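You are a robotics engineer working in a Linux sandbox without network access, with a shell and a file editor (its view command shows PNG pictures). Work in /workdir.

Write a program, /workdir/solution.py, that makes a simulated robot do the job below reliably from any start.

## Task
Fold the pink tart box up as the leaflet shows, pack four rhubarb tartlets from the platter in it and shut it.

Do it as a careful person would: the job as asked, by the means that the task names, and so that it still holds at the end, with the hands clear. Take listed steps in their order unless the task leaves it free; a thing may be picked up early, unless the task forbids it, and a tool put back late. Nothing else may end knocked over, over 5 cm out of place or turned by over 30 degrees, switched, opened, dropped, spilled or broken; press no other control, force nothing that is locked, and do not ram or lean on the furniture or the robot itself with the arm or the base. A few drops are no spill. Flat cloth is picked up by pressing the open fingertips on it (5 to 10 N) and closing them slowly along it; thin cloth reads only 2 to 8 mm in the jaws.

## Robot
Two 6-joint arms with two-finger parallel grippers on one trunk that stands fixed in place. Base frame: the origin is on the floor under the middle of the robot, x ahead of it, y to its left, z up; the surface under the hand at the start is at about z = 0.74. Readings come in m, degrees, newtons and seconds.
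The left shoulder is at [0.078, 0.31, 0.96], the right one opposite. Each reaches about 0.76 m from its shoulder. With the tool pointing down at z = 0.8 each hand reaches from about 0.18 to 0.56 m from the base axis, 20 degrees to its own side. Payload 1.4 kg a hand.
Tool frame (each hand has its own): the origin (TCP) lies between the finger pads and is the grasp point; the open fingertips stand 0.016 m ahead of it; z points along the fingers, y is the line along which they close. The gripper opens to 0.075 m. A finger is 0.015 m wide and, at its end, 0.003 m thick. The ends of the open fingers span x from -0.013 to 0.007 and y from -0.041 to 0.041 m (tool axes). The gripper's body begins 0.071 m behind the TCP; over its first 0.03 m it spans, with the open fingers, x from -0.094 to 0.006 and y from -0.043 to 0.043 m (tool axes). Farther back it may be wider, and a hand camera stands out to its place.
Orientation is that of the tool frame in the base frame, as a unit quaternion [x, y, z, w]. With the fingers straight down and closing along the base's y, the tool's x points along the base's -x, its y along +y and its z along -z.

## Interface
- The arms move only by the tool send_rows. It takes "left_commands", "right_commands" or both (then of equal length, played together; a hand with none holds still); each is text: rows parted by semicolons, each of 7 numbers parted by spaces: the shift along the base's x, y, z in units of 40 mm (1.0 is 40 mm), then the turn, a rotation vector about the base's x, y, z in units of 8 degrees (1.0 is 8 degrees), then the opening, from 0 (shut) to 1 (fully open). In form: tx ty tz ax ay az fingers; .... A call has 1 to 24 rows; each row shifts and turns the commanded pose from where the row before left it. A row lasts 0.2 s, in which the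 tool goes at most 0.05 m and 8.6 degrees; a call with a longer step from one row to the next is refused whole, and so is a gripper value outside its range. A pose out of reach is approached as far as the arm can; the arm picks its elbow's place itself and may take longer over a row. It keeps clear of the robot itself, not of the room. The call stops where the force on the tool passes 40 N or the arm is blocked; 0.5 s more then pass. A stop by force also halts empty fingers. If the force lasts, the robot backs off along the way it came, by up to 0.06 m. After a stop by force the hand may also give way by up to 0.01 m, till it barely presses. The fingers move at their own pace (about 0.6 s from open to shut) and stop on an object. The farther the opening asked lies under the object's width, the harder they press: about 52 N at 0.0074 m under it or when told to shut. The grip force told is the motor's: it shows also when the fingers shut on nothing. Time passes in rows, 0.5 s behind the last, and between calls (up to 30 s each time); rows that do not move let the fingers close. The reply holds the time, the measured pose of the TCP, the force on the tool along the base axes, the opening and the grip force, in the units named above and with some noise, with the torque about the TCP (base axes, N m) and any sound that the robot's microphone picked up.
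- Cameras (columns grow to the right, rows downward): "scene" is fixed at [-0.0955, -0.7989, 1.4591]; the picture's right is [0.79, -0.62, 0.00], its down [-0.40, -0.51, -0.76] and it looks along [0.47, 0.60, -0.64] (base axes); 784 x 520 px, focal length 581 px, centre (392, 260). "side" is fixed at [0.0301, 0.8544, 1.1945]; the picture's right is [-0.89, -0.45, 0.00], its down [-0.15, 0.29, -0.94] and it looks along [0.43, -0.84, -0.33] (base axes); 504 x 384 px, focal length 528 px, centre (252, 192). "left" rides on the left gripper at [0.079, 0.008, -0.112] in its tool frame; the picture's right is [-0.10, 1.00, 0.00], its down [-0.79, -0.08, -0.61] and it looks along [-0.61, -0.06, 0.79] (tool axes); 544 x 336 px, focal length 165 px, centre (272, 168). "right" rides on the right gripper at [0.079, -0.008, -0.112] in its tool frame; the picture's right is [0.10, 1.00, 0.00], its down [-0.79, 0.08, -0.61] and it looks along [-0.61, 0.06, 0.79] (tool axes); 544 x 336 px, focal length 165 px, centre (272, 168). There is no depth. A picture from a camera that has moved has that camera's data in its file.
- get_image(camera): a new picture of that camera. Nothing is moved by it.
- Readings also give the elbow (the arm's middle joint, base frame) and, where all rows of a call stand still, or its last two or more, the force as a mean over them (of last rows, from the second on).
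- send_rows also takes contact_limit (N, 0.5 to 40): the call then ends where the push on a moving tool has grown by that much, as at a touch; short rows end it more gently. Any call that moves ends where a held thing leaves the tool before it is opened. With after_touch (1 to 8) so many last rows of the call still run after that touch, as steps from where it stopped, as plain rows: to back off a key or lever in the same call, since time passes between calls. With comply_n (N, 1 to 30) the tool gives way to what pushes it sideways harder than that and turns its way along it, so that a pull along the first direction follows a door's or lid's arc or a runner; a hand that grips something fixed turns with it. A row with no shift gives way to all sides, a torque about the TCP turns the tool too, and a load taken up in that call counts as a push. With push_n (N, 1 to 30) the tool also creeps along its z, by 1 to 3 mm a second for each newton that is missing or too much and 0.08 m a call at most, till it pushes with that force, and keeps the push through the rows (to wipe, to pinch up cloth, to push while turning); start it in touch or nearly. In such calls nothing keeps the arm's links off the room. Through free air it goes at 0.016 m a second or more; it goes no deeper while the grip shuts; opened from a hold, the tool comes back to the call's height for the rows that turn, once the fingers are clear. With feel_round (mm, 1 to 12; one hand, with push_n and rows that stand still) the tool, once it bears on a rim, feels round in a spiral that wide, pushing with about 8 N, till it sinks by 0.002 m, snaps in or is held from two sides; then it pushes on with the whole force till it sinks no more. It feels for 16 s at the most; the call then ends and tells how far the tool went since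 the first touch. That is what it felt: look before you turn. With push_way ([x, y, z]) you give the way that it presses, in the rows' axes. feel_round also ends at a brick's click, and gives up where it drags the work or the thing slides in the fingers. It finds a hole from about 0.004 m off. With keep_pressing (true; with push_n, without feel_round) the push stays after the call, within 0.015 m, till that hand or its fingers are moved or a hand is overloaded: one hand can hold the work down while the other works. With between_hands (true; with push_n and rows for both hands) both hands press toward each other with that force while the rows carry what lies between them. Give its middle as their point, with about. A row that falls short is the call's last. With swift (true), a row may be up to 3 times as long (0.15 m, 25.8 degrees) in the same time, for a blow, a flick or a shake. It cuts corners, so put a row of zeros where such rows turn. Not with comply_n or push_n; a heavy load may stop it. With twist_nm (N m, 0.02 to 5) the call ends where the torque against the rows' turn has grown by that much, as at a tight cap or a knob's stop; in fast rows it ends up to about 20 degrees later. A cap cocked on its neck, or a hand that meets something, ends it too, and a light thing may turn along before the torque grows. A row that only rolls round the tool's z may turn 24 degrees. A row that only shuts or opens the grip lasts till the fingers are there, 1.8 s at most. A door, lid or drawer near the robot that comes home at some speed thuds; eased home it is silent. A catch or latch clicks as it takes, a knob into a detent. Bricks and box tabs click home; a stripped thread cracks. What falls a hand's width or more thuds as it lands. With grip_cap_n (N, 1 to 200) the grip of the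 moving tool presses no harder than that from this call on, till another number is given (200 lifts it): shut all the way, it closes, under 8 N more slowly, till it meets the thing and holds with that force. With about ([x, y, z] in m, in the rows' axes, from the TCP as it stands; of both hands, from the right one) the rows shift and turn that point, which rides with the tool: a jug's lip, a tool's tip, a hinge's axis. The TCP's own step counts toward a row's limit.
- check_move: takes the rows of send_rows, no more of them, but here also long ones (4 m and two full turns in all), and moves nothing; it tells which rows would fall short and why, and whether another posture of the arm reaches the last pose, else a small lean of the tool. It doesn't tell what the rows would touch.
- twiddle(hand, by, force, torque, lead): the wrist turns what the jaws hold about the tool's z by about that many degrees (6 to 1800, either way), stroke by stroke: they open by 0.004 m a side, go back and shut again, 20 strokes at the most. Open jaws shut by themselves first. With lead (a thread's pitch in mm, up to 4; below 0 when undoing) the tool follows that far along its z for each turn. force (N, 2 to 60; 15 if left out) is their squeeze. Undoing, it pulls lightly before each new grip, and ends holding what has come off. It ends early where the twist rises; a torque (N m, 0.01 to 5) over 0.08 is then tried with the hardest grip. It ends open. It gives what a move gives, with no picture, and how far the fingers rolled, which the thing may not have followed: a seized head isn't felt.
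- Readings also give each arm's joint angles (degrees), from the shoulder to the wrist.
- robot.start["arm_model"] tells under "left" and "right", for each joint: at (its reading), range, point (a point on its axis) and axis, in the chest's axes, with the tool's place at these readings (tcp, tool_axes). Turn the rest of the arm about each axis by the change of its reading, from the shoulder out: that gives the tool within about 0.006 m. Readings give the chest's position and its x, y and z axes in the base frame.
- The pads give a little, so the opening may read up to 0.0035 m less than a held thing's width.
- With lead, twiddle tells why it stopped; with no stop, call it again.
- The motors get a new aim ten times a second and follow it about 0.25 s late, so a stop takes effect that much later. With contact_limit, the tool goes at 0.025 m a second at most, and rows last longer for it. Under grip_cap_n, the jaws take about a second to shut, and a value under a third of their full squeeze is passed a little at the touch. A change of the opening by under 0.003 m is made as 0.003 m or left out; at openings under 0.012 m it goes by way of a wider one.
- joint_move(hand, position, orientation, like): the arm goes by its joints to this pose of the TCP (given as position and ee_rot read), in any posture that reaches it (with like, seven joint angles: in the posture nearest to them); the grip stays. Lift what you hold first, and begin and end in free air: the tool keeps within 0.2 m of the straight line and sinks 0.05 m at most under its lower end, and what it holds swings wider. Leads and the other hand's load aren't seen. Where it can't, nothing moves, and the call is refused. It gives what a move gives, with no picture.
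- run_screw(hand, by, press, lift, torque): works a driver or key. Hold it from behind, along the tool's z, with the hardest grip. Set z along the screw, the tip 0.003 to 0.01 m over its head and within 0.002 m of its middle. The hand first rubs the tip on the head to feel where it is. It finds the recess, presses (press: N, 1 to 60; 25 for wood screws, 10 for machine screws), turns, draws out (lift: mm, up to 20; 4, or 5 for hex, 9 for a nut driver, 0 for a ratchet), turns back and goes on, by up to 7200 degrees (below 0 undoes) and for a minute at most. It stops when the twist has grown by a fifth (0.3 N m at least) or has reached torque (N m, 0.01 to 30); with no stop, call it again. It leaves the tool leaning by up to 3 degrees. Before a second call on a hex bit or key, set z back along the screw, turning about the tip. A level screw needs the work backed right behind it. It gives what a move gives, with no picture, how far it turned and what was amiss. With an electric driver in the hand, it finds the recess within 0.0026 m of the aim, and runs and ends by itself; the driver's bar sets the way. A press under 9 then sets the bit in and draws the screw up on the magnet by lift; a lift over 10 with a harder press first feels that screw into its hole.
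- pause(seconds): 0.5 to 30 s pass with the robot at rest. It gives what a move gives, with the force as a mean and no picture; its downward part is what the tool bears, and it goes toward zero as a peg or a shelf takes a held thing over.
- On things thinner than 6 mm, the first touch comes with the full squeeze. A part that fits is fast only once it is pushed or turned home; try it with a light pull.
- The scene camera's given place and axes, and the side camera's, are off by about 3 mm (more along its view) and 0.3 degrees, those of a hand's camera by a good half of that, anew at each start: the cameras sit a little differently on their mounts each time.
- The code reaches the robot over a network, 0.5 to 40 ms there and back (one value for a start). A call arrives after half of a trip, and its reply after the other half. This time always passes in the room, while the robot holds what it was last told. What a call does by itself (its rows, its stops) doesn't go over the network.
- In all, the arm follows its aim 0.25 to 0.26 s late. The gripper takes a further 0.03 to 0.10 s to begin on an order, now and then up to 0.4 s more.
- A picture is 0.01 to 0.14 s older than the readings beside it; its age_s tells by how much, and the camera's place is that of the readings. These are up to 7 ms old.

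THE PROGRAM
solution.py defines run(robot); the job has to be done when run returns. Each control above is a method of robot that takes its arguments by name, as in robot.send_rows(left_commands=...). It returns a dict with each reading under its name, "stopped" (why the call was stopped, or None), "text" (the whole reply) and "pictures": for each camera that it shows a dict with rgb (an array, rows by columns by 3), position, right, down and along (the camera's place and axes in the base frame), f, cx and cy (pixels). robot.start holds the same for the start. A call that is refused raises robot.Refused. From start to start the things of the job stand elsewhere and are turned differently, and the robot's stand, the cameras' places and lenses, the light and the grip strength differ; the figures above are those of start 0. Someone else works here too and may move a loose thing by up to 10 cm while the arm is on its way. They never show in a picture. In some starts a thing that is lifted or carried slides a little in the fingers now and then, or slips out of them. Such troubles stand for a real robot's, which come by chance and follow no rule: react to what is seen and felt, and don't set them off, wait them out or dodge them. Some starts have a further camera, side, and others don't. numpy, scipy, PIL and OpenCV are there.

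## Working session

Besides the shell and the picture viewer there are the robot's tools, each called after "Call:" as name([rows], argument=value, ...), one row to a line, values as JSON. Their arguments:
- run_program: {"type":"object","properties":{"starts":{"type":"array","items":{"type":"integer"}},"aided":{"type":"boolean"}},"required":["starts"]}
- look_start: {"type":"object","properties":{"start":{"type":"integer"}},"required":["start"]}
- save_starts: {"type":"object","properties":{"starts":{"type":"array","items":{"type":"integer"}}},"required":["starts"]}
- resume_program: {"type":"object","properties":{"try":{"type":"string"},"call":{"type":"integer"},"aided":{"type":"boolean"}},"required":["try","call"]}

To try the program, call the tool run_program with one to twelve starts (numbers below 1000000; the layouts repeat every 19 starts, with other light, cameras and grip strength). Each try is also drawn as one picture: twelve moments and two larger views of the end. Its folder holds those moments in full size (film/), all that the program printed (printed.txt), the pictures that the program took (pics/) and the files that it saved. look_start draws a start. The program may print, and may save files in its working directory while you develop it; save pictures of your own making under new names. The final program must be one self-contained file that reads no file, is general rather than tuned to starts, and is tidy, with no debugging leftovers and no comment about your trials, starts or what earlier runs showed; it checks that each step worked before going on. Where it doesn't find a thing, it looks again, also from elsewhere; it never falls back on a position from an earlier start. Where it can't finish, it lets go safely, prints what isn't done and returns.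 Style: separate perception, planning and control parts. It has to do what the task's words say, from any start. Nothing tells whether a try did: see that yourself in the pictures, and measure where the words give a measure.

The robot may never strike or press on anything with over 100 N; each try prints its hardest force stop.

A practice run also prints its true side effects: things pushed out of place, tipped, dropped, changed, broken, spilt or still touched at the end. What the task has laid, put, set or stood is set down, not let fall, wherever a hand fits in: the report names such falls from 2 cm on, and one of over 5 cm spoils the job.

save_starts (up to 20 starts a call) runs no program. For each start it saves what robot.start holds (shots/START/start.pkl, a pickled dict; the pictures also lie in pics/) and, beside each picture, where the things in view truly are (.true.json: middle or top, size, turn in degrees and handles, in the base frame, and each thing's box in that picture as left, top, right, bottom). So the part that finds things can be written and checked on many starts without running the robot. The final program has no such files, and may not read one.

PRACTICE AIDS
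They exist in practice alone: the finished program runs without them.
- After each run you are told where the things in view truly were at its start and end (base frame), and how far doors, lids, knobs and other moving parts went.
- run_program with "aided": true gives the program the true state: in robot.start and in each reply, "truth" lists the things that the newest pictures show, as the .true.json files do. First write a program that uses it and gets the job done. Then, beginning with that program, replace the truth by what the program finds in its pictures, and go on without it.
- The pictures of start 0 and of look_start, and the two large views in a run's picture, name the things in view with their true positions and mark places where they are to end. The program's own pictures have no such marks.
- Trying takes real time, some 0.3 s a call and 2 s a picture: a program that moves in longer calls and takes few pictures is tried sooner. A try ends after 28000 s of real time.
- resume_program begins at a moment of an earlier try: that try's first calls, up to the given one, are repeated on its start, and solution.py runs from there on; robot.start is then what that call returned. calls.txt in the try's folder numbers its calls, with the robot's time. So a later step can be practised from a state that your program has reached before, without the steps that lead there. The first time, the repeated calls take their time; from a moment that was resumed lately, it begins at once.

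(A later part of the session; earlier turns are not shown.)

```bash
cd /workdir && ls runs | tail -22; grep -n "fold_ear near front" runs/118_start250/trace.txt; awk '/== .* fold_ear near front/{f=1} f{print; n++} n>22{exit}' runs/118_start250/trace.txt | cut -c1-260
```

```text
115_start229
116_start240
116_start241
116_start242
116_start243
116_start244
116_start245
116_start246
116_start247
116_start248
116_start249
116_start250
116_start251
117_start250
118_start240
118_start241
118_start243
118_start244
118_start247
118_start249
118_start250
118_start251
175:== 191 fold_ear near front ear r0.2 418,-176,17
187:=> 207 fold_ear near front ear r0.2 b
== 191 fold_ear near front ear r0.2 418,-176,17
192 travel r -94,113,75 d-2,0,-3 w40.1 F0,1,2 g0 b-2,-8,0 
193 LOOK ri 69 e1,-5,0 top17-7 fr-0+6 NB91-5 
194 fold_ear r -96,124,26 d-2,0,-3 w40.1 F0,0,2 g0 b-1,-5,0 
195 fold_ear r -90,125,26 d-1,2,-3 w2.0 F-2,-1,1 g55 b-1,-6,0 tilt2 NF=-1 fr=2 N=86 bk=-2 
   ! 196 stopped row 24 (right hand): the arm was blocked; the commanded pose is now the measured one
   ! 198 stopped row 8 (left hand): the held thing left the tool; the commanded pose is now the measured one
200 fold_ear r -21,47,52 d55,-8,21 w17.2 F10,-4,-1 g56 b-178,3,-108 tilt9 NF=2 top=10 in=24 N=80 NB=94 F=60 bk=-5 FB=108 
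202 fold_ear r -15,75,40 d39,-8,8 w2.2 F5,-2,1 g55 b-167,14,-102 tilt10 in=30 top=13 N=87 NB=111 FB=89 
   ! 203 heard thud
203 let_go r -80,84,95 d-8,-1,-4 w32.2 F0,-1,-1 g0 b-481,-154,-55 tilt179 
207 LOOK riscsi 0,0,0,0,0,1 e-416,-286,-55  
=> 207 fold_ear near front ear r0.2 b
=> PRINT 207 folding the near front ear: the box is not seen clearly
209 let_go l 65,193,69 d-2,0,-4 w32.0 F2,-2,0 g0 b 
210 withdraw l 65,192,70 d0,0,0 w32.0 F-1,1,0 g0 b 
211 withdraw r -78,86,97 d0,0,0 w32.2 F1,0,-1 g0 b 
215 LOOK leriscsi 0,0,0,0,0,0 e0,0,0  N=78 F=74 fr=6 top=9 in=47 bk=-1 lid=1 flap=-1 NF=93 NB=86 FF=86 FB=86 NW=-2 FW=1
=> PRINT 215 looking again: the box is not seen clearly
216 travel l 36,596,223 d0,-1,1 w32.0 F2,1,2 g0 b 
217 travel r 6,-6,155 d-1,0,-6 w75.0 F-4,0,-1 g0 b 
221 LOOK leriscsi 0,1,0,0,0,0 e-416,-286,-55  
=> PRINT 221 looking from above: the box is not seen clearly
```

```bash
cd /workdir && for s in 240 243 247 249; do echo "--- $s"; awk '/== .* fold_ear near front/{f=1} f{print; n++} n>9{exit}' runs/118_start$s/trace.txt | cut -c1-200; done
```

```text
--- 240
== 219 fold_ear near front ear l0.2 399,-264,-37
220 travel l -104,115,78 d-4,1,1 w40.0 F-2,2,0 g0 b5,-6,0 
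221 LOOK le 68 e-6,-3,-1 top2+6 in63-8 
222 fold_ear l -93,122,31 d-1,-2,2 w40.0 F-3,3,1 g0 b-4,-6,-1 
223 fold_ear l -94,122,30 d-3,-1,2 w2.0 F-4,4,0 g51 b-2,-6,-1 N=81 
225 fold_ear l -79,54,33 d-1,-1,2 w2.0 F2,-6,1 g51 b-3,-4,-2 NF=157 
227 fold_ear l -57,82,37 d0,0,2 w2.0 F0,1,-1 g51 b-3,-4,-2 NF=98 
228 let_go l -84,87,90 d-1,2,-9 w32.0 F4,-4,0 g0 b-3,-4,-2 NF=92 N=77 
231 LOOK lescsi 86 e1,-3,0 top2+6 in63-8 
=> 231 fold_ear near front ear l0.2 b3,-2,0 F=80 NF=92
--- 243
== 212 fold_ear near front ear r0.0 396,-202,13
213 travel r -104,122,77 d-3,-2,-2 w40.3 F1,0,1 g0 b0,-8,0 
214 LOOK ri 75 e6,-3,1 in62-5 top1+4 N76+5 
215 fold_ear r -95,121,28 d-3,-3,-2 w40.3 F0,1,1 g0 b5,-4,1 
216 fold_ear r -90,121,29 d3,-3,-1 w2.3 F1,2,-1 g54 b5,-5,1 N=79 
218 fold_ear r -78,57,31 d1,1,-1 w2.3 F2,1,0 g54 b5,-5,1 NF=159 fr=-1 
220 fold_ear r -57,82,35 d0,-1,-1 w2.3 F-1,-1,0 g54 b5,-5,1 NF=100 
221 let_go r -72,82,103 d-2,-1,-1 w31.9 F0,-1,-2 g0 b5,-5,1 NF=93 N=77 
224 LOOK riscsi 88 e5,-5,0 in63-5 top0+5 
=> 224 fold_ear near front ear r0.0 b3,-6,0 in=63 NF=93 N=77
--- 247
== 195 fold_ear near front ear l0.0 321,-241,-36
196 travel l -103,127,78 d-2,4,-1 w40.0 F-2,2,1 g0 b6,-2,0 
197 LOOK le 79 e5,-5,0 in61-8 top0+6 
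198 fold_ear l -96,128,29 d-1,4,-1 w40.0 F0,0,1 g0 b7,-1,0 
199 fold_ear l -93,128,28 d0,4,-1 w2.2 F-2,2,1 g52 b6,-1,0 N=80 
201 fold_ear l -75,54,32 d4,-1,0 w2.2 F2,-5,2 g52 b5,2,-1 NF=157 
203 fold_ear l -53,83,37 d5,1,1 w2.2 F3,-5,0 g52 b3,1,0 NF=99 
204 let_go l -68,86,99 d1,3,-5 w32.2 F2,-1,-1 g0 b3,1,0 NF=92 N=77 
207 LOOK lescsi 87 e4,-5,0 top0+6 in61-7 
=> 207 fold_ear near front ear l0.0 b7,-2,0 F=80 NF=92
--- 249
== 177 fold_ear near front ear r0.0 399,-266,12
178 travel r -92,122,78 d0,-2,-2 w40.1 F1,0,1 g0 b3,-4,1 
179 LOOK ri 85 e2,0,0 in64-8 top2+4 
180 fold_ear r -95,121,27 d-1,-3,-2 w40.1 F0,0,2 g0 b2,0,0 
181 fold_ear r -89,121,28 d0,-3,-2 w2.2 F-3,-1,0 g51 b1,-1,0 N=86 
183 fold_ear r -77,57,29 d-1,2,-1 w2.2 F2,-1,-3 g51 b1,-1,0 NF=158 in=66 
185 fold_ear r -57,81,30 d-3,-1,-2 w2.2 F-2,0,-1 g52 b1,-2,0 NF=99 
186 let_go r -59,82,101 d0,-1,-1 w32.2 F0,-1,-2 g0 b1,-2,0 NF=92 N=76 
189 LOOK riscsi 90 e3,-3,0 in66-5 top0+6 NF92+4 
=> 189 fold_ear near front ear r0.0 b2,-4,0 in=66 NF=92 N=76
```

```bash
cd /workdir && sed -n 150,180p runs/118_start250/trace.txt | cut -c1-200; sed -n 1,101p src/c_box.py
```

```text
167 release l -4,177,80 d-2,-1,-2 w32.1 F1,-1,0 g0 b-2,-7,0 in=44 
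== 167 hold near l0.5 395,-179,11
168 travel l -100,137,81 d-1,3,-3 w32.1 F0,-2,0 g0 b-2,-7,0 
169 LOOK le 92 e-1,-7,0 in44+6 top18-8 
170 seize l -94,106,30 d-1,3,-2 w32.1 F-1,2,1 g0 b-3,-7,0 
171 seize l -93,103,32 d0,0,-1 w2.0 F-1,2,0 g55 b-2,-9,0 N=81 
172 hold l -94,103,31 d-3,0,-2 w2.0 F-2,1,3 g55 b-2,-8,0 
== 172 fold_ear far front ear r0.0 396,-179,11
173 travel r 89,132,77 d-3,-1,-3 w40.1 F-4,-2,0 g0 b-2,-9,0 
174 LOOK ri 88 e-1,-5,-1 in44+7 top18-8 
175 fold_ear r 90,134,23 d-5,1,-7 w40.1 F-2,-1,0 g0 b-2,-5,-1 
176 fold_ear r 89,135,24 d1,2,-6 w2.1 F6,1,-2 g55 b-1,-4,-1 top=15 F=86 
178 fold_ear r 77,53,28 d4,6,-3 w2.1 F-2,0,0 g55 b21,-6,6 tilt2 NF=2 FF=149 F=88 in=42 bk=2 
180 fold_ear r 53,87,32 d8,5,-1 w2.1 F3,0,-3 g55 b21,-6,5 tilt2 FF=93 
181 let_go r 45,84,97 d-4,2,-5 w32.1 F-1,0,-1 g0 b21,-7,5 tilt2 FF=87 F=75 
184 LOOK riscsi 79 e-1,-8,0 FF87+8 fr0+7 in42+6 top15-5 NB91-4 
=> 184 fold_ear far front ear r0.0 b-3,-7,0 tilt2 FF=87 in=42 top=15 N=80
185 release l -107,147,81 d2,-1,-1 w32.1 F1,-2,0 g0 b-3,-7,0 N=78 bk=-0 
== 185 hold inner l0.2 420,-177,17
186 travel r -200,-176,224 d-3,0,3 w32.1 F2,-1,1 g0 b-3,-7,0 
187 travel l 63,179,81 d-2,0,-1 w32.1 F-5,2,0 g0 b-3,-7,0 
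188 LOOK le 91 e1,-9,0 FF87+7 top15-6 fr0+6 N78+4 NB91-6 
189 seize l 48,161,30 d0,0,1 w32.1 F0,1,0 g0 b-1,-9,0 
190 seize l 47,158,31 d-1,-3,3 w2.3 F0,1,4 g55 b-2,-8,0 in=49 
191 hold l 47,158,31 d-1,2,2 w2.3 F-4,2,3 g55 b-2,-8,0 
== 191 fold_ear near front ear r0.2 418,-176,17
192 travel r -94,113,75 d-2,0,-3 w40.1 F0,1,2 g0 b-2,-8,0 
193 LOOK ri 69 e1,-5,0 top17-7 fr-0+6 NB91-5 
194 fold_ear r -96,124,26 d-2,0,-3 w40.1 F0,0,2 g0 b-1,-5,0 
195 fold_ear r -90,125,26 d-1,2,-3 w2.0 F-2,-1,1 g55 b-1,-6,0 tilt2 NF=-1 fr=2 N=86 bk=-2 
   ! 196 stopped row 24 (right hand): the arm was blocked; the commanded pose is now the measured one
# The die-cut of the box. Box frame: origin in the middle of the floor panel, y toward the
# rolled front wall, z up. The "near" side is at -x, the "far" side at +x.
CARD = 0.003
WALL = 0.0505
SIDE_X, EAR_Y, END_Y = 0.0865, 0.0882, 0.0916
TOP_Y, INNER_Y, TAB_Y = 0.1418, 0.1487, 0.1965
WING_X, WING_EDGE, FLAP_Y, FLAP_EDGE = 0.0825, 0.1228, 0.3145, 0.3555


class Panel:
    """A stiff convex piece of the blank; a positive angle folds it up and inward."""

    def __init__(self, parent, pivot, outward, outline):
        self.parent = parent
        self.pivot = np.array([*pivot, 0.0])
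        self.outward = np.array([*outward, 0.0])
        self.axis = np.cross(self.outward, Z)
        outline = np.array(outline, float)
        if cv2.contourArea(outline.astype(np.float32), oriented=True) < 0:
            outline = outline[::-1]
        self.outline = np.c_[outline, np.zeros(len(outline))]
        self.edges = np.roll(self.outline, -1, 0) - self.outline
        self.normals = np.cross(unit(self.edges), Z)
        self.offsets = (self.normals * self.outline).sum(1)
        self.depth = ((self.outline - self.pivot) @ self.outward).max()

    def outside_by(self, points):
        return (points @ self.normals.T - self.offsets).max(-1)


def die_cut():
    def both(half):
        return half + [(-x, y) for x, y in reversed(half)]

    rim = SIDE_X + WALL
    panels = {
        "floor": Panel(None, (0, 0), (1, 0), both([(SIDE_X, -END_Y), (SIDE_X, END_Y)])),
        "front": Panel("floor", (0, END_Y), (0, 1), both([(SIDE_X, END_Y), (SIDE_X, TOP_Y)])),
        "top": Panel("front", (0, TOP_Y), (0, 1), both([(0.0833, TOP_Y), (0.0833, INNER_Y)])),
        "inner": Panel("top", (0, INNER_Y), (0, 1), both([(0.0833, INNER_Y), (0.0818, TAB_Y)])),
        "back": Panel("floor", (0, -END_Y), (0, -1), both([(SIDE_X, -END_Y), (SIDE_X, -TOP_Y)])),
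        "lid": Panel("back", (0, -TOP_Y), (0, -1), both([(WING_X, -TOP_Y), (WING_X, -FLAP_Y)])),
        "flap": Panel("lid", (0, -FLAP_Y), (0, -1), both([(0.0765, -FLAP_Y), (0.066, -FLAP_EDGE)])),
    }
    for name, s in (("near", -1), ("far", 1)):
        def mirrored(points):
            return [(s * x, y) for x, y in points]

        panels[name] = Panel("floor", (s * SIDE_X, 0), (s, 0), mirrored(
            [(SIDE_X, -EAR_Y), (rim, -EAR_Y), (rim, EAR_Y), (SIDE_X, EAR_Y)]))
        for end, e, tip in (("front", 1, 0.1472), ("back", -1, 0.1447)):
            panels[f"{name} {end} ear"] = Panel(name, (s * 0.112, e * EAR_Y), (0, e), mirrored(
                [(0.0888, e * EAR_Y), (0.135, e * EAR_Y), (0.135, e * (tip - 0.02)),
                 (0.1255, e * tip), (0.0888, e * tip)]))
        panels[f"{name} wing"] = Panel("lid", (s * WING_X, -0.228), (s, 0), mirrored(
            [(WING_X, -0.1465), (0.0963, -0.1548), (0.1089, -0.1687), (WING_EDGE, -0.194),
             (WING_EDGE, -0.291), (WING_X, -0.307)]))
    return panels


PANELS = die_cut()
NAMES = list(PANELS)
# The inner wall with the narrow top strip, whose two creases bend like one.
ROLL = Panel("front", (0, TOP_Y + 0.002), (0, 1), PANELS["inner"].outline[:, :2])
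LOCKED = {"near": 89, "far": 89, "front": 90, "top": 86, "inner": 93, "near front ear": 90, "far front ear": 90}


def rest_angle(degrees):
    """Where a crease comes to rest after it has been held at an angle."""
    return 0.645 * (degrees - 12)


def lineage(name):
    """The creases between a panel and the floor."""
    return [] if name == "floor" else [name] + lineage(PANELS[name].parent)


def slope_of(name, angles):
    """How far a panel with a level hinge is turned up from the table."""
    return sum(angles[n] for n in lineage(name) if PANELS[n].axis @ PANELS[name].axis > 0.5)


def panel_frames(angles):
    """For each panel, the map from the flat blank to the box frame."""
    frames = {"floor": np.eye(4)}
    for name in NAMES[1:]:
        panel = PANELS[name]
        frames[name] = frames[panel.parent] @ about(panel.pivot, panel.axis, angles.get(name, 0))
    return frames


def box_distance(points, frames, names=NAMES):
    """Distance of points (box frame) from the card."""
    result = np.inf
    for name in names:
        local = apply(inverse(frames[name]), points)
        beside = np.maximum(PANELS[name].outside_by(local), 0)
        result = np.minimum(result, np.hypot(beside, local[..., 2]))
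    return result - CARD / 2
```

```bash
cd /workdir && grep -A4 "^196\|^ *196" runs/118_start250/calls.txt | cut -c1-700 | head -20; grep -l "front ear:" runs/*/printed.txt | head -30; grep -h "ear:" runs/1[01]*/printed.txt | sort | uniq -c
```

```text
196 370.6 s send_rows
197 372.2 s send_rows
198 375.2 s send_rows
199 376.0 s send_rows
200 376.9 s send_rows
runs/082_start16/printed.txt
runs/091_start34/printed.txt
runs/091_start35/printed.txt
runs/093_start69/printed.txt
runs/094_start204/printed.txt
runs/095_start206/printed.txt
runs/095_start212/printed.txt
runs/102_start218/printed.txt
runs/108_start236/printed.txt
runs/118_start250/printed.txt
      1 folding the far back ear: a finger has landed on the card
      1 folding the near front ear: the box is not seen clearly
      2 folding the near front ear: the jaws are empty
```

```bash
cd /workdir && grep -n "does not reach" runs/118_start244/trace.txt; n=$(grep -n "does not reach" runs/118_start244/trace.txt | head -1 | cut -d: -f1); sed -n "$((n-22)),$((n+6))p" runs/118_start244/trace.txt | cut -c1-200; cat src/b_arm.py; grep -h "packing" runs/1[01]*/printed.txt | sed 's/tartlet [0-9]/tartlet/' | sort | uniq -c
```

```text
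512:=> PRINT 533 packing tartlet 4: the left hand does not reach
512 LOOK ri 69 e3,-5,0 F89+4 fr89+5 
   T 513 rhub 478,-102,755 tilt 0
513 pack r 41,38,13 d1,1,1 w50.3 F-1,0,4 g1 b3,-6,0 
514 pack r 40,38,76 d0,0,-4 w65.5 F0,1,-2 g0 b3,-6,0 
=> 515 pack pick r-0.1 b3,-6,0
== 515 pack pick l-0.4 441,-140,7
516 travel r 40,37,76 d0,0,0 w65.5 F0,0,-1 g0 b3,-6,0 
517 travel r -188,-242,224 d2,0,2 w65.5 F2,0,0 g0 b3,-6,0 
518 travel l -95,557,222 d0,0,0 w65.3 F-2,0,1 g0 b3,-6,0 
519 travel l -111,459,80 d1,0,1 w75.0 F1,0,-1 g0 b3,-6,0 
521 lower_rou l -112,457,46 d-2,0,-1 w75.0 F0,2,2 g0 b3,-6,0 
523 lower_rou l -111,456,17 d-1,0,0 w75.0 F0,0,2 g0 b3,-6,0 
523 lower_rou l -111,456,17 d0,0,0 w75.0 F0,0,2 g0 b3,-6,0 
525 close_gen l -110,456,17 d0,0,0 w59.0 F0,0,0 g0 b3,-6,0 
526 close_gen l -110,456,17 d0,0,0 w55.9 F0,0,0 g0 b3,-6,0 
527 close_gen l -110,456,17 d0,0,0 w53.0 F1,1,0 g1 b3,-6,0 
528 close_gen l -110,456,17 d0,0,0 w50.3 F0,0,0 g1 b3,-6,0 
529 close_gen l -110,456,17 d0,0,0 w50.3 F1,1,1 g1 b3,-6,0 
531 pack l -112,458,79 d0,-1,1 w50.3 F0,-1,-2 g1 b3,-6,0 
532 pack l -34,34,74 d-1,3,-5 w50.3 F-2,4,-2 g1 b3,-6,0 
533 LOOK le 73 e-4,7,0 FB92-5 
=> 533 pack pick l-0.4 b-3,8,0
=> PRINT 533 packing tartlet 4: the left hand does not reach
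   T 535 rhub 402,-106,755 tilt 0
535 let_go l -52,66,143 d0,3,2 w66.3 F3,-3,0 g0 b-3,8,0 
539 LOOK leriscsi 79 e3,-3,0 NW84+5 
540 travel l -90,560,222 d0,0,1 w66.3 F2,1,1 g0 b3,-4,0 
541 travel r 5,-4,157 d-4,0,-3 w75.0 F-3,-1,-1 g0 b3,-4,0 
545 LOOK leriscsi 89 e3,-4,0  
FULL_OPEN = 0.075
TIP = 0.016
TIPS, PALM = TIP * Z, np.array([-0.09, 0, -0.066])
PLATE_CENTRE, PLATE_HALF = np.array([0.035, 0, 0.835]), np.array([0.127, 0.425, 0.035])  # bears both arms


class Arm:
    """Kinematics of one arm, from the robot's own arm model. Angles are in radians."""
    JOINTS = [0, 1, 3, 4, 5, 6]
    SQUARE = np.radians([0, 0, 90, 90, 90, 0])
    STIFFNESS = np.array([80, 80, 80, 10, 10, 10.0])

    def __init__(self, model, chest):
        self.low, self.high = np.radians(model["range"])[self.JOINTS].T
        self.zero = np.radians(model["at"])[self.JOINTS]
        self.points = apply(chest, model["point"])[self.JOINTS]
        self.axes = unit(np.array(model["axis"])[self.JOINTS] @ chest[:3, :3].T)
        axes = Rotation.from_matrix(np.array(model["tool_axes"]).T).as_matrix()
        self.tool = chest @ pose(axes, model["tcp"])
        self.stand = np.eye(4)
        self.tool, self.points, self.axes = self.chain(self.SQUARE)
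        self.zero = self.SQUARE
        self.wrist = np.r_[self.points[5, :2], self.points[4, 2]]

    def displaced(self, motion, offsets):
        """This arm on a displaced stand, its joints off their readings by `offsets`."""
        arm = copy.copy(self)
        arm.stand = motion
        arm.low, arm.high = self.low + np.maximum(offsets, 0), self.high + np.minimum(offsets, 0)
        return arm

    def links(self, q):
        """Motion of each link from the square posture; q may be a stack of postures."""
        motions = [self.stand]
        for j in range(6):
            angle = np.degrees(q[..., j] - self.zero[j])
            motions.append(motions[-1] @ about(self.points[j], self.axes[j], angle))
        return motions[1:]

    def forward(self, q):
        return self.links(q)[5] @ self.tool

    def chain(self, q):
        """Tool pose, and a point and the axis of each joint."""
        links = self.links(q)
        return (links[5] @ self.tool, np.array([apply(m, p) for m, p in zip(links, self.points)]),
                np.array([m[:3, :3] @ a for m, a in zip(links, self.axes)]))

    def jacobian(self, q):
        tool, points, axes = self.chain(q)
        return tool, np.vstack([np.cross(axes, tool[:3, 3] - points).T, axes.T])

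    def solve(self, tools):
        """Postures for tool poses, and the degrees left to the nearest limit (< 0: none)."""
        motion = inverse(self.stand) @ tools @ inverse(self.tool)
        foot, shoulder, elbow, knuckle = self.points[:4]
        wrist = apply(motion, self.wrist) - foot
        azimuth = np.arctan2(wrist[..., 1], wrist[..., 0])
        m = about(foot, Z, -np.degrees(azimuth)) @ motion
        pitch = np.arctan2(m[..., 0, 2], m[..., 2, 2])
        sway = -np.arcsin(np.clip(m[..., 1, 2], -1, 1))
        roll = np.arctan2(m[..., 1, 0], m[..., 1, 1])
        upper, fore, last = length([elbow - shoulder, knuckle - elbow, self.wrist - knuckle])
        out = length(wrist[..., :2]) + last * np.sin(pitch) - (shoulder - foot)[0]
        up = wrist[..., 2] + last * np.cos(pitch) - (shoulder - foot)[2]
        span, rise = np.hypot(out, up), np.arctan2(up, out)
        first, second = (np.arccos(np.clip((a * a + span ** 2 - b * b) / (2 * a * span), -1, 1))
                         for a, b in ((upper, fore), (fore, upper)))
        lean = np.pi / 2 - rise - first
        dip = second - rise + np.arcsin((knuckle - elbow)[2] / fore)
        q = self.SQUARE + np.stack([azimuth * self.axes[0, 2], lean, dip - lean, pitch - dip,
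                                    sway * self.axes[4, 0], roll * self.axes[5, 2]], -1)
        stretch = first + second - 0.2 - 10 * np.maximum(0, span - upper - fore)
        return q, np.degrees(np.minimum(np.minimum(q - self.low, self.high - q).min(-1), stretch))

    def weight_torques(self, q):
        """Rough torque (N m) of the arm's own weight on each joint."""
        tool, points, axes = self.chain(q)
        centres = [points[0], points[1:3].mean(0), points[2:4].mean(0), points[4],
                   points[5] - 0.03 * tool[:3, 2], points[5] + 0.05 * tool[:3, 2]]
        weights = np.array([0, 14, 10, 4.5, 4, 8.0])
        levers = [weights[j:] @ (centres[j:] - points[j]) for j in range(6)]
        return (axes * np.cross(levers, -Z)).sum(1)

    def strain(self, q, force, at=TIPS):
        """How far the aim has to lie beyond a posture for a point of the tool to push with a force."""
        links = self.links(q)
        tip = apply(links[5] @ self.tool, at)
        torques = [(m[..., :3, :3] @ axis * np.cross(tip - apply(m, point), force)).sum(-1)
                   for m, point, axis in zip(links, self.points, self.axes)]
        return np.stack(torques, -1) / self.STIFFNESS

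    def balls(self, q, width):
        """Centres and radii of balls that cover the arm and its gripper."""
        links = self.links(q)
        shoulder, elbow, knuckle = self.points[1:4]
        crook, motor = elbow + (0.05, 0, 0.055), self.wrist + 0.06 * X
        parts = [(1, beads(shoulder, elbow, 0.05, 0.055, 6)),
                 (2, beads(crook, knuckle, 0.045, 0.04, 6)),
                 (3, beads(self.wrist - 0.01 * X, motor, 0.038, 0.038, 3)),
                 (3, beads(knuckle, motor + 0.03 * Z, 0.03, 0.03, 2))]
        parts = [(apply(links[j], b[:, :3]), b[:, 3]) for j, b in parts]
        parts.append((gripper_centres(links[5] @ self.tool, width), GRIPPER[:, 3]))
        return np.concatenate([c for c, _ in parts], -2), np.concatenate([r for _, r in parts])


def beads(start, end, first_radius, last_radius, count):
    return np.linspace([*start, first_radius], [*end, last_radius], count)


def gripper_balls():
    """The shut gripper as balls in the tool frame, and the finger (-1, 0, 1) of each."""
    body = np.vstack(
        [beads((-0.044, 0, -0.135), (-0.044, 0, -0.11), 0.033, 0.033, 2),
         beads((0.0, 0, -0.128), (0.055, 0, -0.123), 0.014, 0.014, 3),
         [(0.085, 0, -0.12, 0.024)]]
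        + [beads((x, -0.034, -0.074), (x, 0.034, -0.074), 0.018, 0.018, 3)
           for x in (-0.081, -0.044, -0.008)])
    finger = np.vstack(
        [beads((0.0, 0.002, 0.0145), (-0.007, 0.002, 0.0145), 0.002, 0.002, 2),
         beads((-0.001, 0.003, 0.006), (-0.004, 0.012, -0.044), 0.004, 0.012, 5),
         beads((-0.013, 0.003, 0.006), (-0.05, 0.011, -0.042), 0.004, 0.011, 5),
         [(-0.083, 0.014, -0.06, 0.013)]])
    balls = np.vstack([body, finger, finger * (1, -1, 1, 1)])
    return balls, np.repeat([0, 1, -1], [len(body), len(finger), len(finger)])


def gripper_centres(tools, width):
    return apply(tools, GRIPPER[:, :3] + np.multiply.outer(width, np.outer(FINGER_SIDE, Y / 2)))


GRIPPER, FINGER_SIDE = gripper_balls()

      1 UNFINISHED packing tartlet
      3 packing tartlet: a finger has landed on a tartlet
      1 packing tartlet: the jaws do not get down round the tartlet
      2 packing tartlet: the jaws feel no tartlet
      1 packing tartlet: the left hand does not reach
      4 packing tartlet: the tartlet is not in the jaws
     12 packing tartlet: the tartlet is not where it was
```

```bash
cd /workdir && cat src/e_plan.py
```

```text
# =====================================================================================
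# Planning
# =====================================================================================

DOWN = np.diag([-1.0, 1.0, -1.0])
FINGER_BALLS = np.count_nonzero(FINGER_SIDE)


def joint_path(arm, start, end, speed=1.0):
    """A smooth line in joint space, one posture a row."""
    frames = arm.forward(np.linspace(start, end, 6))
    steps = np.array([difference(a, b) for a, b in zip(frames, frames[1:])])
    rows = 5 * max(length(steps[:, :3]).max() / 0.04, length(steps[:, 3:]).max() / 0.13) / speed
    pace = np.cumsum([0.5] + [1.0] * int(rows) + [0.5, 0.2])
    return [start + (end - start) * t for t in pace / pace[-1]]


def line(start, end, step=0.01, degrees=6.0):
    """Tool poses on a straight line, without the first."""
    change = difference(start, end)
    count = 1 + int(max(length(change[:3]) / step, np.degrees(length(change[3:])) / degrees))
    return [moved(start, change * (i + 1) / count) for i in range(count)]


def tool_at(rotation, point, on_tool=(-0.0035, 0, TIP)):
    """The tool pose that puts a point of the tool on a point in space."""
    return pose(rotation, np.asarray(point) - rotation @ np.asarray(on_tool, float))


def backed(tool, distance):
    return shifted(tool, -distance * tool[:3, 2])


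def upright_tool(closing):
    """Rotation of a tool that points down and closes along a level direction."""
    return np.array([np.cross(closing, -Z), closing, -Z]).T


def leaning(yaw, lean):
    """Rotation of a tool that points `lean` degrees off straight down, toward a heading."""
    return turn_deg(Z, yaw) @ DOWN @ turn_deg(Y, -lean)


def fingertip(rotation, width=0.0, toward=Z):
    """In the tool frame, the lower corner of the end of the finger on one side."""
    return np.array([-0.0035 - 0.0055 * np.clip(10 * rotation[2, 0], -1, 1),
                     np.sign(rotation[:, 1] @ toward) * width / 2, TIP])


class Stroke:
    """One way to do a step: the poses (box frame) that a hand has to reach."""
    kind = "grip"

    def __init__(self, side, cost=0.0, touches=(), **details):
        self.side, self.cost, self.touches = side, cost, list(touches)
        self.__dict__.update(details)

    def through(self, tools, width=FULL_OPEN, push=0.0):
        """Set the poses, with the opening and the downward push at each."""
        self.tools = np.array(tools)
        self.width, self.push = (np.broadcast_to(value, len(self.tools)) for value in (width, push))
        return self

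    def is_like(self, other):
        return self.side == other.side and np.allclose(self.tools[-1], other.tools[-1], atol=0.1)


class Step:
    """The strokes that can do a step, and those with which the other hand can steady the box."""

    def __init__(self, angles, strokes, holders=None):
        self.strokes = clear_of_card(strokes, angles)
        self.holders = holders and clear_of_card(holders, angles)


def clear_of_card(strokes, angles, least=0.0, first=0):
    """The strokes in which, from pose `first` on, the gripper meets no standing panel but those it is meant to."""
    frames = panel_frames(angles)
    standing = [n for n in NAMES if apply(frames[n], PANELS[n].outline)[:, 2].max() > 0.01]

    def clear(stroke):
        names = [n for n in standing if n not in stroke.touches]
        centres = gripper_centres(stroke.tools[first:], stroke.width[first:])
        return np.min(box_distance(centres, frames, names) - GRIPPER[:, 3]) > least

    return [stroke for stroke in strokes if clear(stroke)]


def gap(balls, others):
    """Least distance between two sets of balls; the first may be a stack of sets."""
    (centres, radii), (other_centres, other_radii) = balls, others
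    squares = ((centres ** 2).sum(-1)[..., None] + (other_centres ** 2).sum(-1)
               - 2 * centres @ other_centres.T)
    return (np.sqrt(np.abs(squares)) - radii[:, None] - other_radii).min((-1, -2))


def merged(centres, radii):
    return centres.reshape(-1, 3), np.resize(radii, centres.size // 3)


class Planner:
    """Chooses strokes, places for the box and free paths. Room below 0 is too little."""
    PLACES = np.array(list(itertools.product(
        np.arange(0.28, 0.47, 0.02), np.arange(-0.36, -0.03, 0.02), np.radians(np.arange(-42, 31, 6)))))
    BORNE = np.array([(x, y, 0) for x in (-0.06, 0.06) for y in (0.08, -0.2)])
    SPARE = 0.35

    def __init__(self, tracker, table):
        self.tracker, self.table = tracker, table
        self.random = np.random.default_rng(0)
        self.failed = []

    def bodies(self, side, q, width):
        """An arm as balls: where it truly is, and where the robot's own keep-out takes it to be."""
        tracker = self.tracker
        return (tracker.arm(side).balls(q, width),
                tracker.arms[side].balls(q - tracker[side, "zero"], width))

    def room(self, side, q, width, beside=None, aim=False, picking=False):
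        """Spare distance of an arm from the robot, the table and what stands on it."""
        true, read = self.bodies(side, q, width)
        centres, radii = read[0][..., 3:, :], read[1][3:]
        plate = length(np.maximum(np.abs(centres - PLATE_CENTRE) - PLATE_HALF, 0)) - 0.02
        rooms = [(np.minimum(plate, length(centres[..., :2]) - 0.06) - radii).min(-1)]
        gripper, foot = centres[..., -len(GRIPPER):, :], self.tracker.arms[side].points[0]
        for part in (foot, *np.moveaxis(read[0][..., :3, None, :], -3, 0)):
            rooms.append((length(gripper - part) - GRIPPER[:, 3]).min(-1) - 0.055)
        if beside is not None:
            rooms.append(gap(read, beside[1]) - 0.008)
        if not aim:
            centres, radii = true
            things = self.table.distance(centres) - 0.01 - radii
            rooms.append(things[..., :-FINGER_BALLS if picking else None].min(-1))
            rooms.append((centres[..., 2] - radii)[..., :-FINGER_BALLS].min(-1) - TABLE - CARD)
            if beside is not None:
                rooms.append(gap(true, beside[0]) - 0.004)
        return np.min(rooms, 0)

    def aims(self, stroke, q):
        """The aims that give a stroke's push in its postures."""
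        return q + self.tracker.arm(stroke.side).strain(q, -np.outer(stroke.push, Z))

    def rate(self, stroke, boxes, beside=None):
        """How comfortable (up to 1) a stroke is with the box at each of some poses."""
        q, margin = self.tracker.arm(stroke.side).solve(boxes[:, None] @ stroke.tools)
        score = np.minimum((margin.min(1) - 2) / 8, 1)
        score[np.abs(np.diff(q, axis=1)).max((1, 2), initial=0) > 2] = -9
        fit = score > 0
        if fit.any():
            q = q[fit]
            room = self.room(stroke.side, q, stroke.width, beside, picking=stroke.kind == "pick")
            if stroke.push.any():
                borne = self.table.support(apply(boxes[fit, None] @ stroke.tools, TIPS)) - 0.02
                room = np.min([room, np.where(stroke.push > 0, borne, room),
                               self.room(stroke.side, self.aims(stroke, q), stroke.width, beside, True)], 0)
            score[fit] = np.minimum(score[fit], room.min(1) / 0.015)
        return score

    def obstacle(self, side, q, aims, width):
        """An arm in some postures as one obstacle for the other."""
        return (merged(*self.bodies(side, q, width)[0]),
                merged(*self.bodies(side, np.array([q, aims]), width)[1]))

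    def standing(self, hand):
        return self.obstacle(hand.side, hand.q, hand.q + hand.aim - hand.motors, hand.width)

    def sweep(self, stroke, box):
        q = self.tracker.arm(stroke.side).solve(box @ stroke.tools)[0]
        return self.obstacle(stroke.side, q, self.aims(stroke, q), stroke.width)

    def ranked(self, strokes, box, beside=None, spare=0.0):
        """The possible strokes, best first; those that have failed count as worse."""
        rates = {stroke: self.rate(stroke, box[None], beside)[0] for stroke in strokes}
        return sorted((stroke for stroke in strokes if rates[stroke] > spare),
                      key=lambda s: s.cost - rates[s] + 0.3 * sum(map(s.is_like, self.failed)))

    def choose(self, step, box, spare=0.0):
        """The best stroke of a step and its holder, or None."""
        strokes = self.ranked(step.strokes, box, spare=spare)
        if step.holders is None:
            return (strokes[0], None) if strokes else None
        holders = self.ranked(step.holders, box, spare=spare)
        for stroke in strokes[:10]:
            others = [holder for holder in holders if holder.side != stroke.side]
            for holder in self.ranked(others, box, self.sweep(stroke, box), spare):
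                return stroke, holder
        return None

    def overhang(self, boxes):
        return -self.table.support(apply(boxes, self.BORNE)).min(-1)

    def teeters(self):
        """Whether the box has crept so near the table's edge that it should be slid back by a wall."""
        return self.overhang(self.tracker.box) > 0.03 and has_handle(self.tracker.angles)

    def free_places(self):
        """The places (x, y, yaw) to which the box can slide, and what is bad about each."""
        now, frames = self.tracker["place"], panel_frames(self.tracker.angles)
        rim = np.vstack([apply(frames[name], RIMS[name][0][::6]) for name in NAMES])
        places = np.vstack([now, self.PLACES])
        ways = np.array([[placed(*p) for p in np.linspace(now, place, 6)] for place in places])
        clear = self.table.distance(apply(ways, rim)).min(-1)
        overhang = self.overhang(ways[:, -1])
        free = (clear.min(1) >= min(clear[0, 0], 0.015) - 0.003) & (clear[:, -1] > 0.015) & (overhang < 0.02)
        free[0] = True
        cost = length((places - now) * (1, 1, 0.2)) + 25 * np.maximum(overhang, 0)
        cost[1:] += 0.3
        return places[free], cost[free]

    def best_place(self, steps):
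        """A pose of the box that suits the first step and, if it can, those that follow."""
        places, cost = self.free_places()
        boxes = np.array([placed(*place) for place in places])
        gains, parts = [], []
        for k, step in enumerate(steps):
            groups = [step.strokes, step.holders or []]
            rates = [np.reshape([self.rate(s, boxes) for s in group], (-1, len(boxes))) for group in groups]
            gain = np.zeros(len(boxes))
            for stroke, rate in zip(step.strokes, rates[0]):
                others = [holder.side != stroke.side for holder in groups[1]]
                if step.holders is not None:
                    rate = np.minimum(rate, rates[1][others].max(0, initial=0))
                gain = np.maximum(gain, (rate > self.SPARE) * (2 + rate - stroke.cost))
            gains.append((gain + 20 * (gain > 0) * (k == 0)) * 0.8 ** k)
            parts.append([list(zip(group, rate)) for group, rate in zip(groups, rates)])
        gains, checked = np.array(gains), set()
        while True:
            score = (gains * np.cumprod(gains > 0, 0)).sum(0) - cost
            best = score.argmax()
            if gains[0, best] == 0:
                raise Stuck("there is no place on the table where the hands can do it")
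            if best in checked:
                return boxes[best]
            checked.add(best)
            for k, step in enumerate(steps):
                if step.holders is not None and gains[:k + 1, best].all():
                    part = copy.copy(step)
                    part.strokes, part.holders = (
                        [s for s, rate in group if rate[best] > self.SPARE] for group in parts[k])
                    if not self.choose(part, boxes[best], self.SPARE):
                        gains[k] *= np.minimum(1, 0.9 + 2 * length((places - places[best]) * (1, 0.5, 0.15)))
                        gains[k, best] = 0

    def picks(self, spot, others):
        """The strokes that take up a tartlet; close by the robot the hand has to lean toward it."""
        for leans in (LEANS, [-12], [-24]):
            step = tart_step(self.tracker.angles, spot, others, FULL_OPEN, itertools.product(SIDES, leans))
            strokes = self.ranked(step.strokes, self.tracker.box, spare=0.1)
            if strokes:
                return strokes
        raise Stuck("no hand reaches the tartlet")

    def transfer(self, picks, step):
        """The best pair of strokes that takes a tartlet up and sets it down in the box, or None."""
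        box = self.tracker.box
        for place in self.ranked(step.strokes, box, spare=0.1):
            same = [pick for pick in picks if pick.grasp == place.grasp]
            for pick in sorted(same, key=lambda pick: abs(pick.yaw - place.yaw))[:6]:
                way = Stroke(pick.side, kind="pick").through(line(pick.tools[0], place.tools[0], 0.05, 15))
                if self.rate(way, box[None])[0] > 0:
                    return pick, place
        return None

    def route(self, side, start, end, width, beside):
        """Postures to go by, on a way that keeps clear of everything."""
        arm, to_box, frames = self.tracker.arm(side), inverse(self.tracker.box), panel_frames(self.tracker.angles)

        def room(q):
            centres, radii = arm.balls(q, width)
            card = (box_distance(apply(to_box, centres), frames) - radii).min(-1)
            low = (centres[..., 2] - radii).min(-1) - TABLE
            return np.min([self.room(side, q, width, beside) + 0.015, card, low], 0)

        def lack(q):
            """The most by which a path is short of its due room, which grows away from both ends."""
            tips, rooms = apply(arm.forward(q), TIPS), room(q)
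            due = np.minimum(*(rooms[k] - 0.003 + 0.2 * length(tips - tips[k]) for k in (0, -1)))
            return (np.minimum(due, 0.025) - rooms).max(0), rooms

        least, best = lack(np.linspace(start, end, 40))[0], [end]
        for spread in (0.15, 0.3, 0.5, 0.8):
            if least <= 0:
                break
            offsets = spread * (self.random.normal(size=(60, 1, 6)) * 0.6 + (0, -0.6, -0.3, 0.5, 0, 0))
            offsets = offsets + 0.25 * spread * self.random.normal(size=(60, 2, 6))
            vias = np.clip(np.linspace(start, end, 7)[[1, 5]] + offsets, arm.low + 0.1, arm.high - 0.1)
            legs = [(start, vias[:, 0]), (vias[:, 0], vias[:, 1]), (vias[:, 1], end)]
            q = np.concatenate([np.linspace(a, b, n) for (a, b), n in zip(legs, (10, 20, 10))])
            lacks, rooms = lack(q)
            lacks = np.maximum(lacks, 0) + (np.abs(arm.solve(arm.forward(q))[0] - q).max((0, 2)) > 0.05)
            k = (20 * np.minimum(rooms, 0.04).mean(0) - 0.3 * length(offsets[:, 0]) - 1000 * lacks).argmax()
            if lacks[k] < least:
                least, best = lacks[k], [*vias[k], end]
        if least > 0.015:
            raise Stuck("there is no free way for the arm")
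        return best
```

```bash
cd /workdir && grep -n "FAIL" runs/1[01]*/trace.txt | cut -c1-170 | grep -v "118_start250" | head -60; n=$(grep -n "release.*FAIL" runs/118_start241/trace.txt | head -1 | cut -d: -f1); sed -n "$((n-16)),$((n+12))p" runs/118_start241/trace.txt | cut -c1-220
```

```text
runs/102_start206/trace.txt:22:27 press r 107,-28,-3 d0,0,0 w74.7 F2,-1,5 g0 b0,-2,0 FAIL
runs/102_start206/trace.txt:460:487 close_gen l 115,317,19 d0,0,0 w47.7 F0,0,0 g2 b1,-1,0 FAIL
runs/102_start206/trace.txt:478:505 close_gen l 119,412,16 d0,0,0 w48.1 F-1,-1,0 g4 b2,0,0 FAIL
runs/102_start206/trace.txt:512:544 close_gen l 24,416,16 d0,0,0 w47.4 F0,0,2 g4 b1,-1,0 FAIL
runs/102_start212/trace.txt:415:436 close_gen l 347,308,17 d0,0,0 w48.3 F2,0,0 g3 b1,-2,0 FAIL
runs/102_start215/trace.txt:64:80 clasp r -113,1,4 d0,0,0 w42.9 F0,0,1 g0 b3,-4,0 FAIL
runs/102_start215/trace.txt:82:102 raise_pan r -110,29,1 d0,0,0 w54.2 F-2,-1,5 g4 b1,-4,0 FAIL
runs/102_start215/trace.txt:277:327 check_gri r -4,143,22 d0,0,0 w10.5 F0,0,1 g2 b0,-17,-1 tilt2 in=65 top=6 FAIL
runs/102_start215/trace.txt:479:538 raise_pan r 85,-226,9 d0,0,0 w41.0 F-1,1,2 g0 b-2,-1,-1 FW=0 FAIL
runs/102_start215/trace.txt:500:564 raise_pan r 87,-229,12 d0,0,0 w41.0 F-3,0,4 g0 b-4,-1,0 FW=16 FAIL
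runs/102_start215/trace.txt:614:684 close_gen l 313,251,20 d0,0,0 w51.1 F-1,0,1 g1 b4,0,0 FAIL
runs/102_start215/trace.txt:616:685 close_gen l 313,251,20 d0,0,0 w47.6 F0,0,1 g2 b4,0,0 FAIL
runs/102_start215/trace.txt:633:701 close_gen l 231,210,18 d0,0,0 w50.7 F-1,0,1 g1 b4,1,0 FAIL
runs/102_start215/trace.txt:651:718 close_gen l 272,335,19 d0,0,0 w51.1 F-1,0,0 g0 b5,1,-1 FAIL
runs/102_start215/trace.txt:653:719 close_gen l 272,334,19 d0,0,0 w47.6 F0,0,1 g2 b5,1,-1 FAIL
runs/102_start215/trace.txt:670:735 close_gen l 192,295,17 d0,0,0 w51.1 F2,1,0 g0 b3,1,-1 FAIL
runs/102_start216/trace.txt:464:498 close_gen l 256,335,19 d0,0,0 w51.3 F1,0,0 g1 b-3,-7,0 FAIL
runs/102_start216/trace.txt:466:499 close_gen l 256,334,19 d0,0,0 w47.6 F0,0,2 g2 b-3,-7,0 FAIL
runs/102_start216/trace.txt:483:515 close_gen l 185,277,18 d0,0,0 w48.6 F1,0,1 g2 b-1,-8,0 FAIL
runs/102_start216/trace.txt:501:535 close_gen l 207,402,17 d0,0,0 w51.3 F1,0,0 g1 b-2,-9,0 FAIL
runs/102_start216/trace.txt:503:536 close_gen l 207,402,17 d0,0,0 w47.6 F0,0,0 g2 b-2,-9,0 FAIL
runs/102_start216/trace.txt:520:553 close_gen l 134,348,16 d0,0,0 w51.0 F0,0,1 g1 b-2,-6,0 FAIL
runs/102_start218/trace.txt:49:54 raise_pan r 107,-2,-2 d0,0,0 w60.3 F1,0,2 g2 b4,0,0 FAIL
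runs/102_start218/trace.txt:337:355 raise_pan r 86,-204,13 d0,0,0 w40.3 F0,0,3 g0 b-3,-1,-1 FW=15 FAIL
runs/102_start218/trace.txt:454:477 close_gen l 112,385,18 d0,0,0 w48.1 F0,0,0 g3 b3,-2,0 FAIL
runs/102_start218/trace.txt:484:513 close_gen l 81,377,19 d0,0,0 w50.4 F2,0,0 g1 b2,-2,0 FAIL
runs/102_start218/trace.txt:486:514 close_gen l 80,377,19 d0,0,0 w47.8 F0,0,0 g2 b2,-2,0 FAIL
runs/102_start218/trace.txt:504:531 close_gen l 30,430,17 d0,0,0 w47.8 F0,0,1 g3 b4,-4,0 FAIL
runs/102_start218/trace.txt:521:547 close_gen l -13,356,18 d0,0,0 w50.4 F1,-1,2 g2 b3,-1,0 FAIL
runs/102_start218/trace.txt:523:548 close_gen l -13,356,18 d0,0,0 w47.8 F0,0,1 g3 b3,-1,0 FAIL
runs/102_start219/trace.txt:473:504 close_gen l 295,219,12 d0,0,0 w47.6 F2,-1,0 g2 b2,1,0 FAIL
runs/102_start219/trace.txt:490:521 close_gen l 238,145,21 d0,0,0 w50.7 F1,0,2 g2 b2,0,-1 FAIL
runs/102_start219/trace.txt:509:539 close_gen l 231,276,19 d0,0,0 w47.6 F1,0,1 g2 b4,1,-1 FAIL
runs/102_start41/trace.txt:312:326 raise_pan r 84,-226,9 d0,0,0 w40.6 F-1,-2,2 g0 b-14,2,-1 FW=16 FAIL
runs/102_start41/trace.txt:426:449 close_gen l 387,242,18 d0,0,0 w50.4 F3,0,1 g1 b-3,-1,0 FAIL
runs/102_start41/trace.txt:428:450 close_gen l 386,242,18 d0,0,0 w47.8 F-1,0,0 g3 b-3,-1,0 FAIL
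runs/102_start41/trace.txt:446:467 close_gen l 353,323,20 d0,0,0 w47.6 F2,0,1 g3 b-2,0,0 FAIL
runs/102_start41/trace.txt:463:483 close_gen l 301,203,19 d0,0,0 w50.2 F0,0,0 g2 b-1,0,0 FAIL
runs/102_start41/trace.txt:465:484 close_gen l 301,202,19 d0,0,0 w47.6 F0,-1,0 g2 b-1,0,0 FAIL
runs/102_start41/trace.txt:482:500 close_gen l 265,284,14 d0,0,0 w51.0 F1,0,0 g2 b-1,0,-1 FAIL
runs/102_start41/trace.txt:484:501 close_gen l 265,285,14 d0,0,0 w47.6 F0,-1,0 g3 b-1,0,-1 FAIL
runs/102_start47/trace.txt:187:199 press r -2,-31,1 d0,0,0 w0.0 F0,0,0 g0 b0,-3,0 FAIL
runs/102_start47/trace.txt:306:319 raise_pan r 85,-203,12 d0,0,0 w40.1 F0,-1,3 g0 b-9,-3,0 FW=16 FAIL
runs/102_start56/trace.txt:90:96 raise_pan r -5,148,20 d0,0,0 w52.8 F-2,-1,3 g0 b3,-7,0 in=16 FAIL
runs/102_start56/trace.txt:266:274 raise_pan r -100,-233,1 d0,0,0 w46.9 F-1,0,6 g0 b1,-6,0 FAIL
runs/102_start56/trace.txt:476:510 close_gen l 191,393,18 d0,0,0 w50.4 F2,1,0 g1 b2,-4,0 FAIL
runs/102_start56/trace.txt:478:511 close_gen l 191,393,18 d0,0,0 w47.7 F1,0,0 g3 b2,-4,0 FAIL
runs/102_start56/trace.txt:495:528 close_gen l 134,322,19 d0,0,0 w50.2 F0,0,0 g2 b2,-4,0 FAIL
runs/102_start56/trace.txt:497:529 close_gen l 134,322,19 d0,0,0 w47.5 F1,-1,0 g2 b2,-4,0 FAIL
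runs/102_start56/trace.txt:514:545 close_gen l 119,450,18 d0,0,0 w50.8 F1,0,0 g1 b1,-3,0 FAIL
runs/102_start56/trace.txt:516:546 close_gen l 119,450,19 d0,0,0 w47.3 F-1,0,2 g2 b1,-3,0 FAIL
runs/102_start56/trace.txt:533:562 close_gen l 62,379,16 d0,0,0 w50.4 F-1,0,0 g1 b1,-3,0 FAIL
runs/102_start56/trace.txt:535:563 close_gen l 62,379,16 d0,0,0 w47.7 F-1,1,1 g2 b1,-3,0 FAIL
runs/102_start58/trace.txt:24:30 raise_pan r 96,-3,13 d0,0,0 w52.1 F-1,-1,3 g0 b-6,-7,0 F=3 FAIL
runs/102_start58/trace.txt:28:33 clasp r 108,-1,-2 d0,0,0 w47.1 F0,0,1 g0 b-7,-9,1 FAIL
runs/102_start58/trace.txt:46:54 raise_pan r 109,-3,-4 d0,0,0 w51.5 F1,1,5 g5 b5,-1,1 F=4 FAIL
runs/102_start58/trace.txt:395:417 clasp r 97,-226,5 d0,0,0 w14.6 F0,0,3 g7 b6,-2,0 FW=63 FAIL
runs/102_start58/trace.txt:502:530 close_gen r 133,349,17 d0,0,0 w50.3 F0,0,1 g1 b2,0,0 FAIL
runs/102_start58/trace.txt:504:531 close_gen r 134,349,17 d0,0,0 w47.7 F0,0,0 g2 b2,0,0 FAIL
runs/102_start58/trace.txt:522:548 close_gen r 64,295,17 d0,0,0 w50.0 F-1,1,1 g1 b3,-1,0 FAIL
593 LOOK ri 88 e1,-5,0  
=> CK pack 594 1093
=> PRINT 594 DONE pack
== 594 hold far l0.4 420,-125,11
595 travel r -191,-245,223 d0,0,1 w75.1 F2,0,0 g0 b0,-5,0 
596 travel l 87,66,87 d0,2,3 w32.2 F-4,2,0 g0 b0,-5,0 
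600 LOOK le 53,79 e3,-4,0 top87-4 NW86+5 
601 seize l 88,35,37 d1,2,4 w32.2 F-4,3,-1 g0 b2,-4,0 
602 seize l 88,34,38 d1,1,5 w2.2 F-5,3,0 g58 b3,-5,0 F=90 
603 hold l 87,34,36 d1,1,3 w2.2 F-3,2,6 g58 b3,-5,0 
== 603 hold near r0.0 418,-126,11
   ! 604 right hand out of reach, appro row 23 (row 23: the arm would meet the other arm; short by 0.011 m and 2.0 degrees)
604 travel r -72,-10,97 d0,0,0 w32.0 F0,-1,0 g0 b3,-5,0 FAIL
=> PRINT 604 lean in: the right arm was stopped
=> CK leaned 604 1114
   ! 605 left hand out of reach, approa row 1 (row 1: the arm would meet the other arm; short by 0.017 m and 3.0 degrees)
605 release l 85,38,22 d0,0,0 w32.0 F-1,1,1 g0 b3,-5,0 FAIL
== 605 hold stop l0.1 418,-126,11
606 travel r -72,-10,97 d0,0,0 w32.0 F0,0,0 g0 b3,-5,0 
607 travel r -187,-245,221 d0,1,-1 w32.0 F0,1,-1 g0 b3,-5,0 
608 travel l 85,38,22 d0,0,0 w32.0 F0,1,0 g0 b3,-5,0 
   T 610 rhub 261,-331,19 tilt 161
   ! 610 heard thud, thud, thud, thud
   T 611 rhub 248,-347,12 tilt 180
611 travel l -52,168,67 d-7,5,-6 w2.0 F-1,-1,2 g58 b30,113,132 tilt45 in=95 top=84 FB=86 
615 LOOK le 0,1,15,5,9,11 e8,116,132 in95-4 FB86+6 NW86+5 
=> PRINT 615 shutting the lid: the box is not seen clearly
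   T 617 rhub 447,23,755 tilt 0
617 let_go l -80,197,126 d2,-2,4 w32.0 F2,-1,-2 g0 b27,76,123 bk=45 
```

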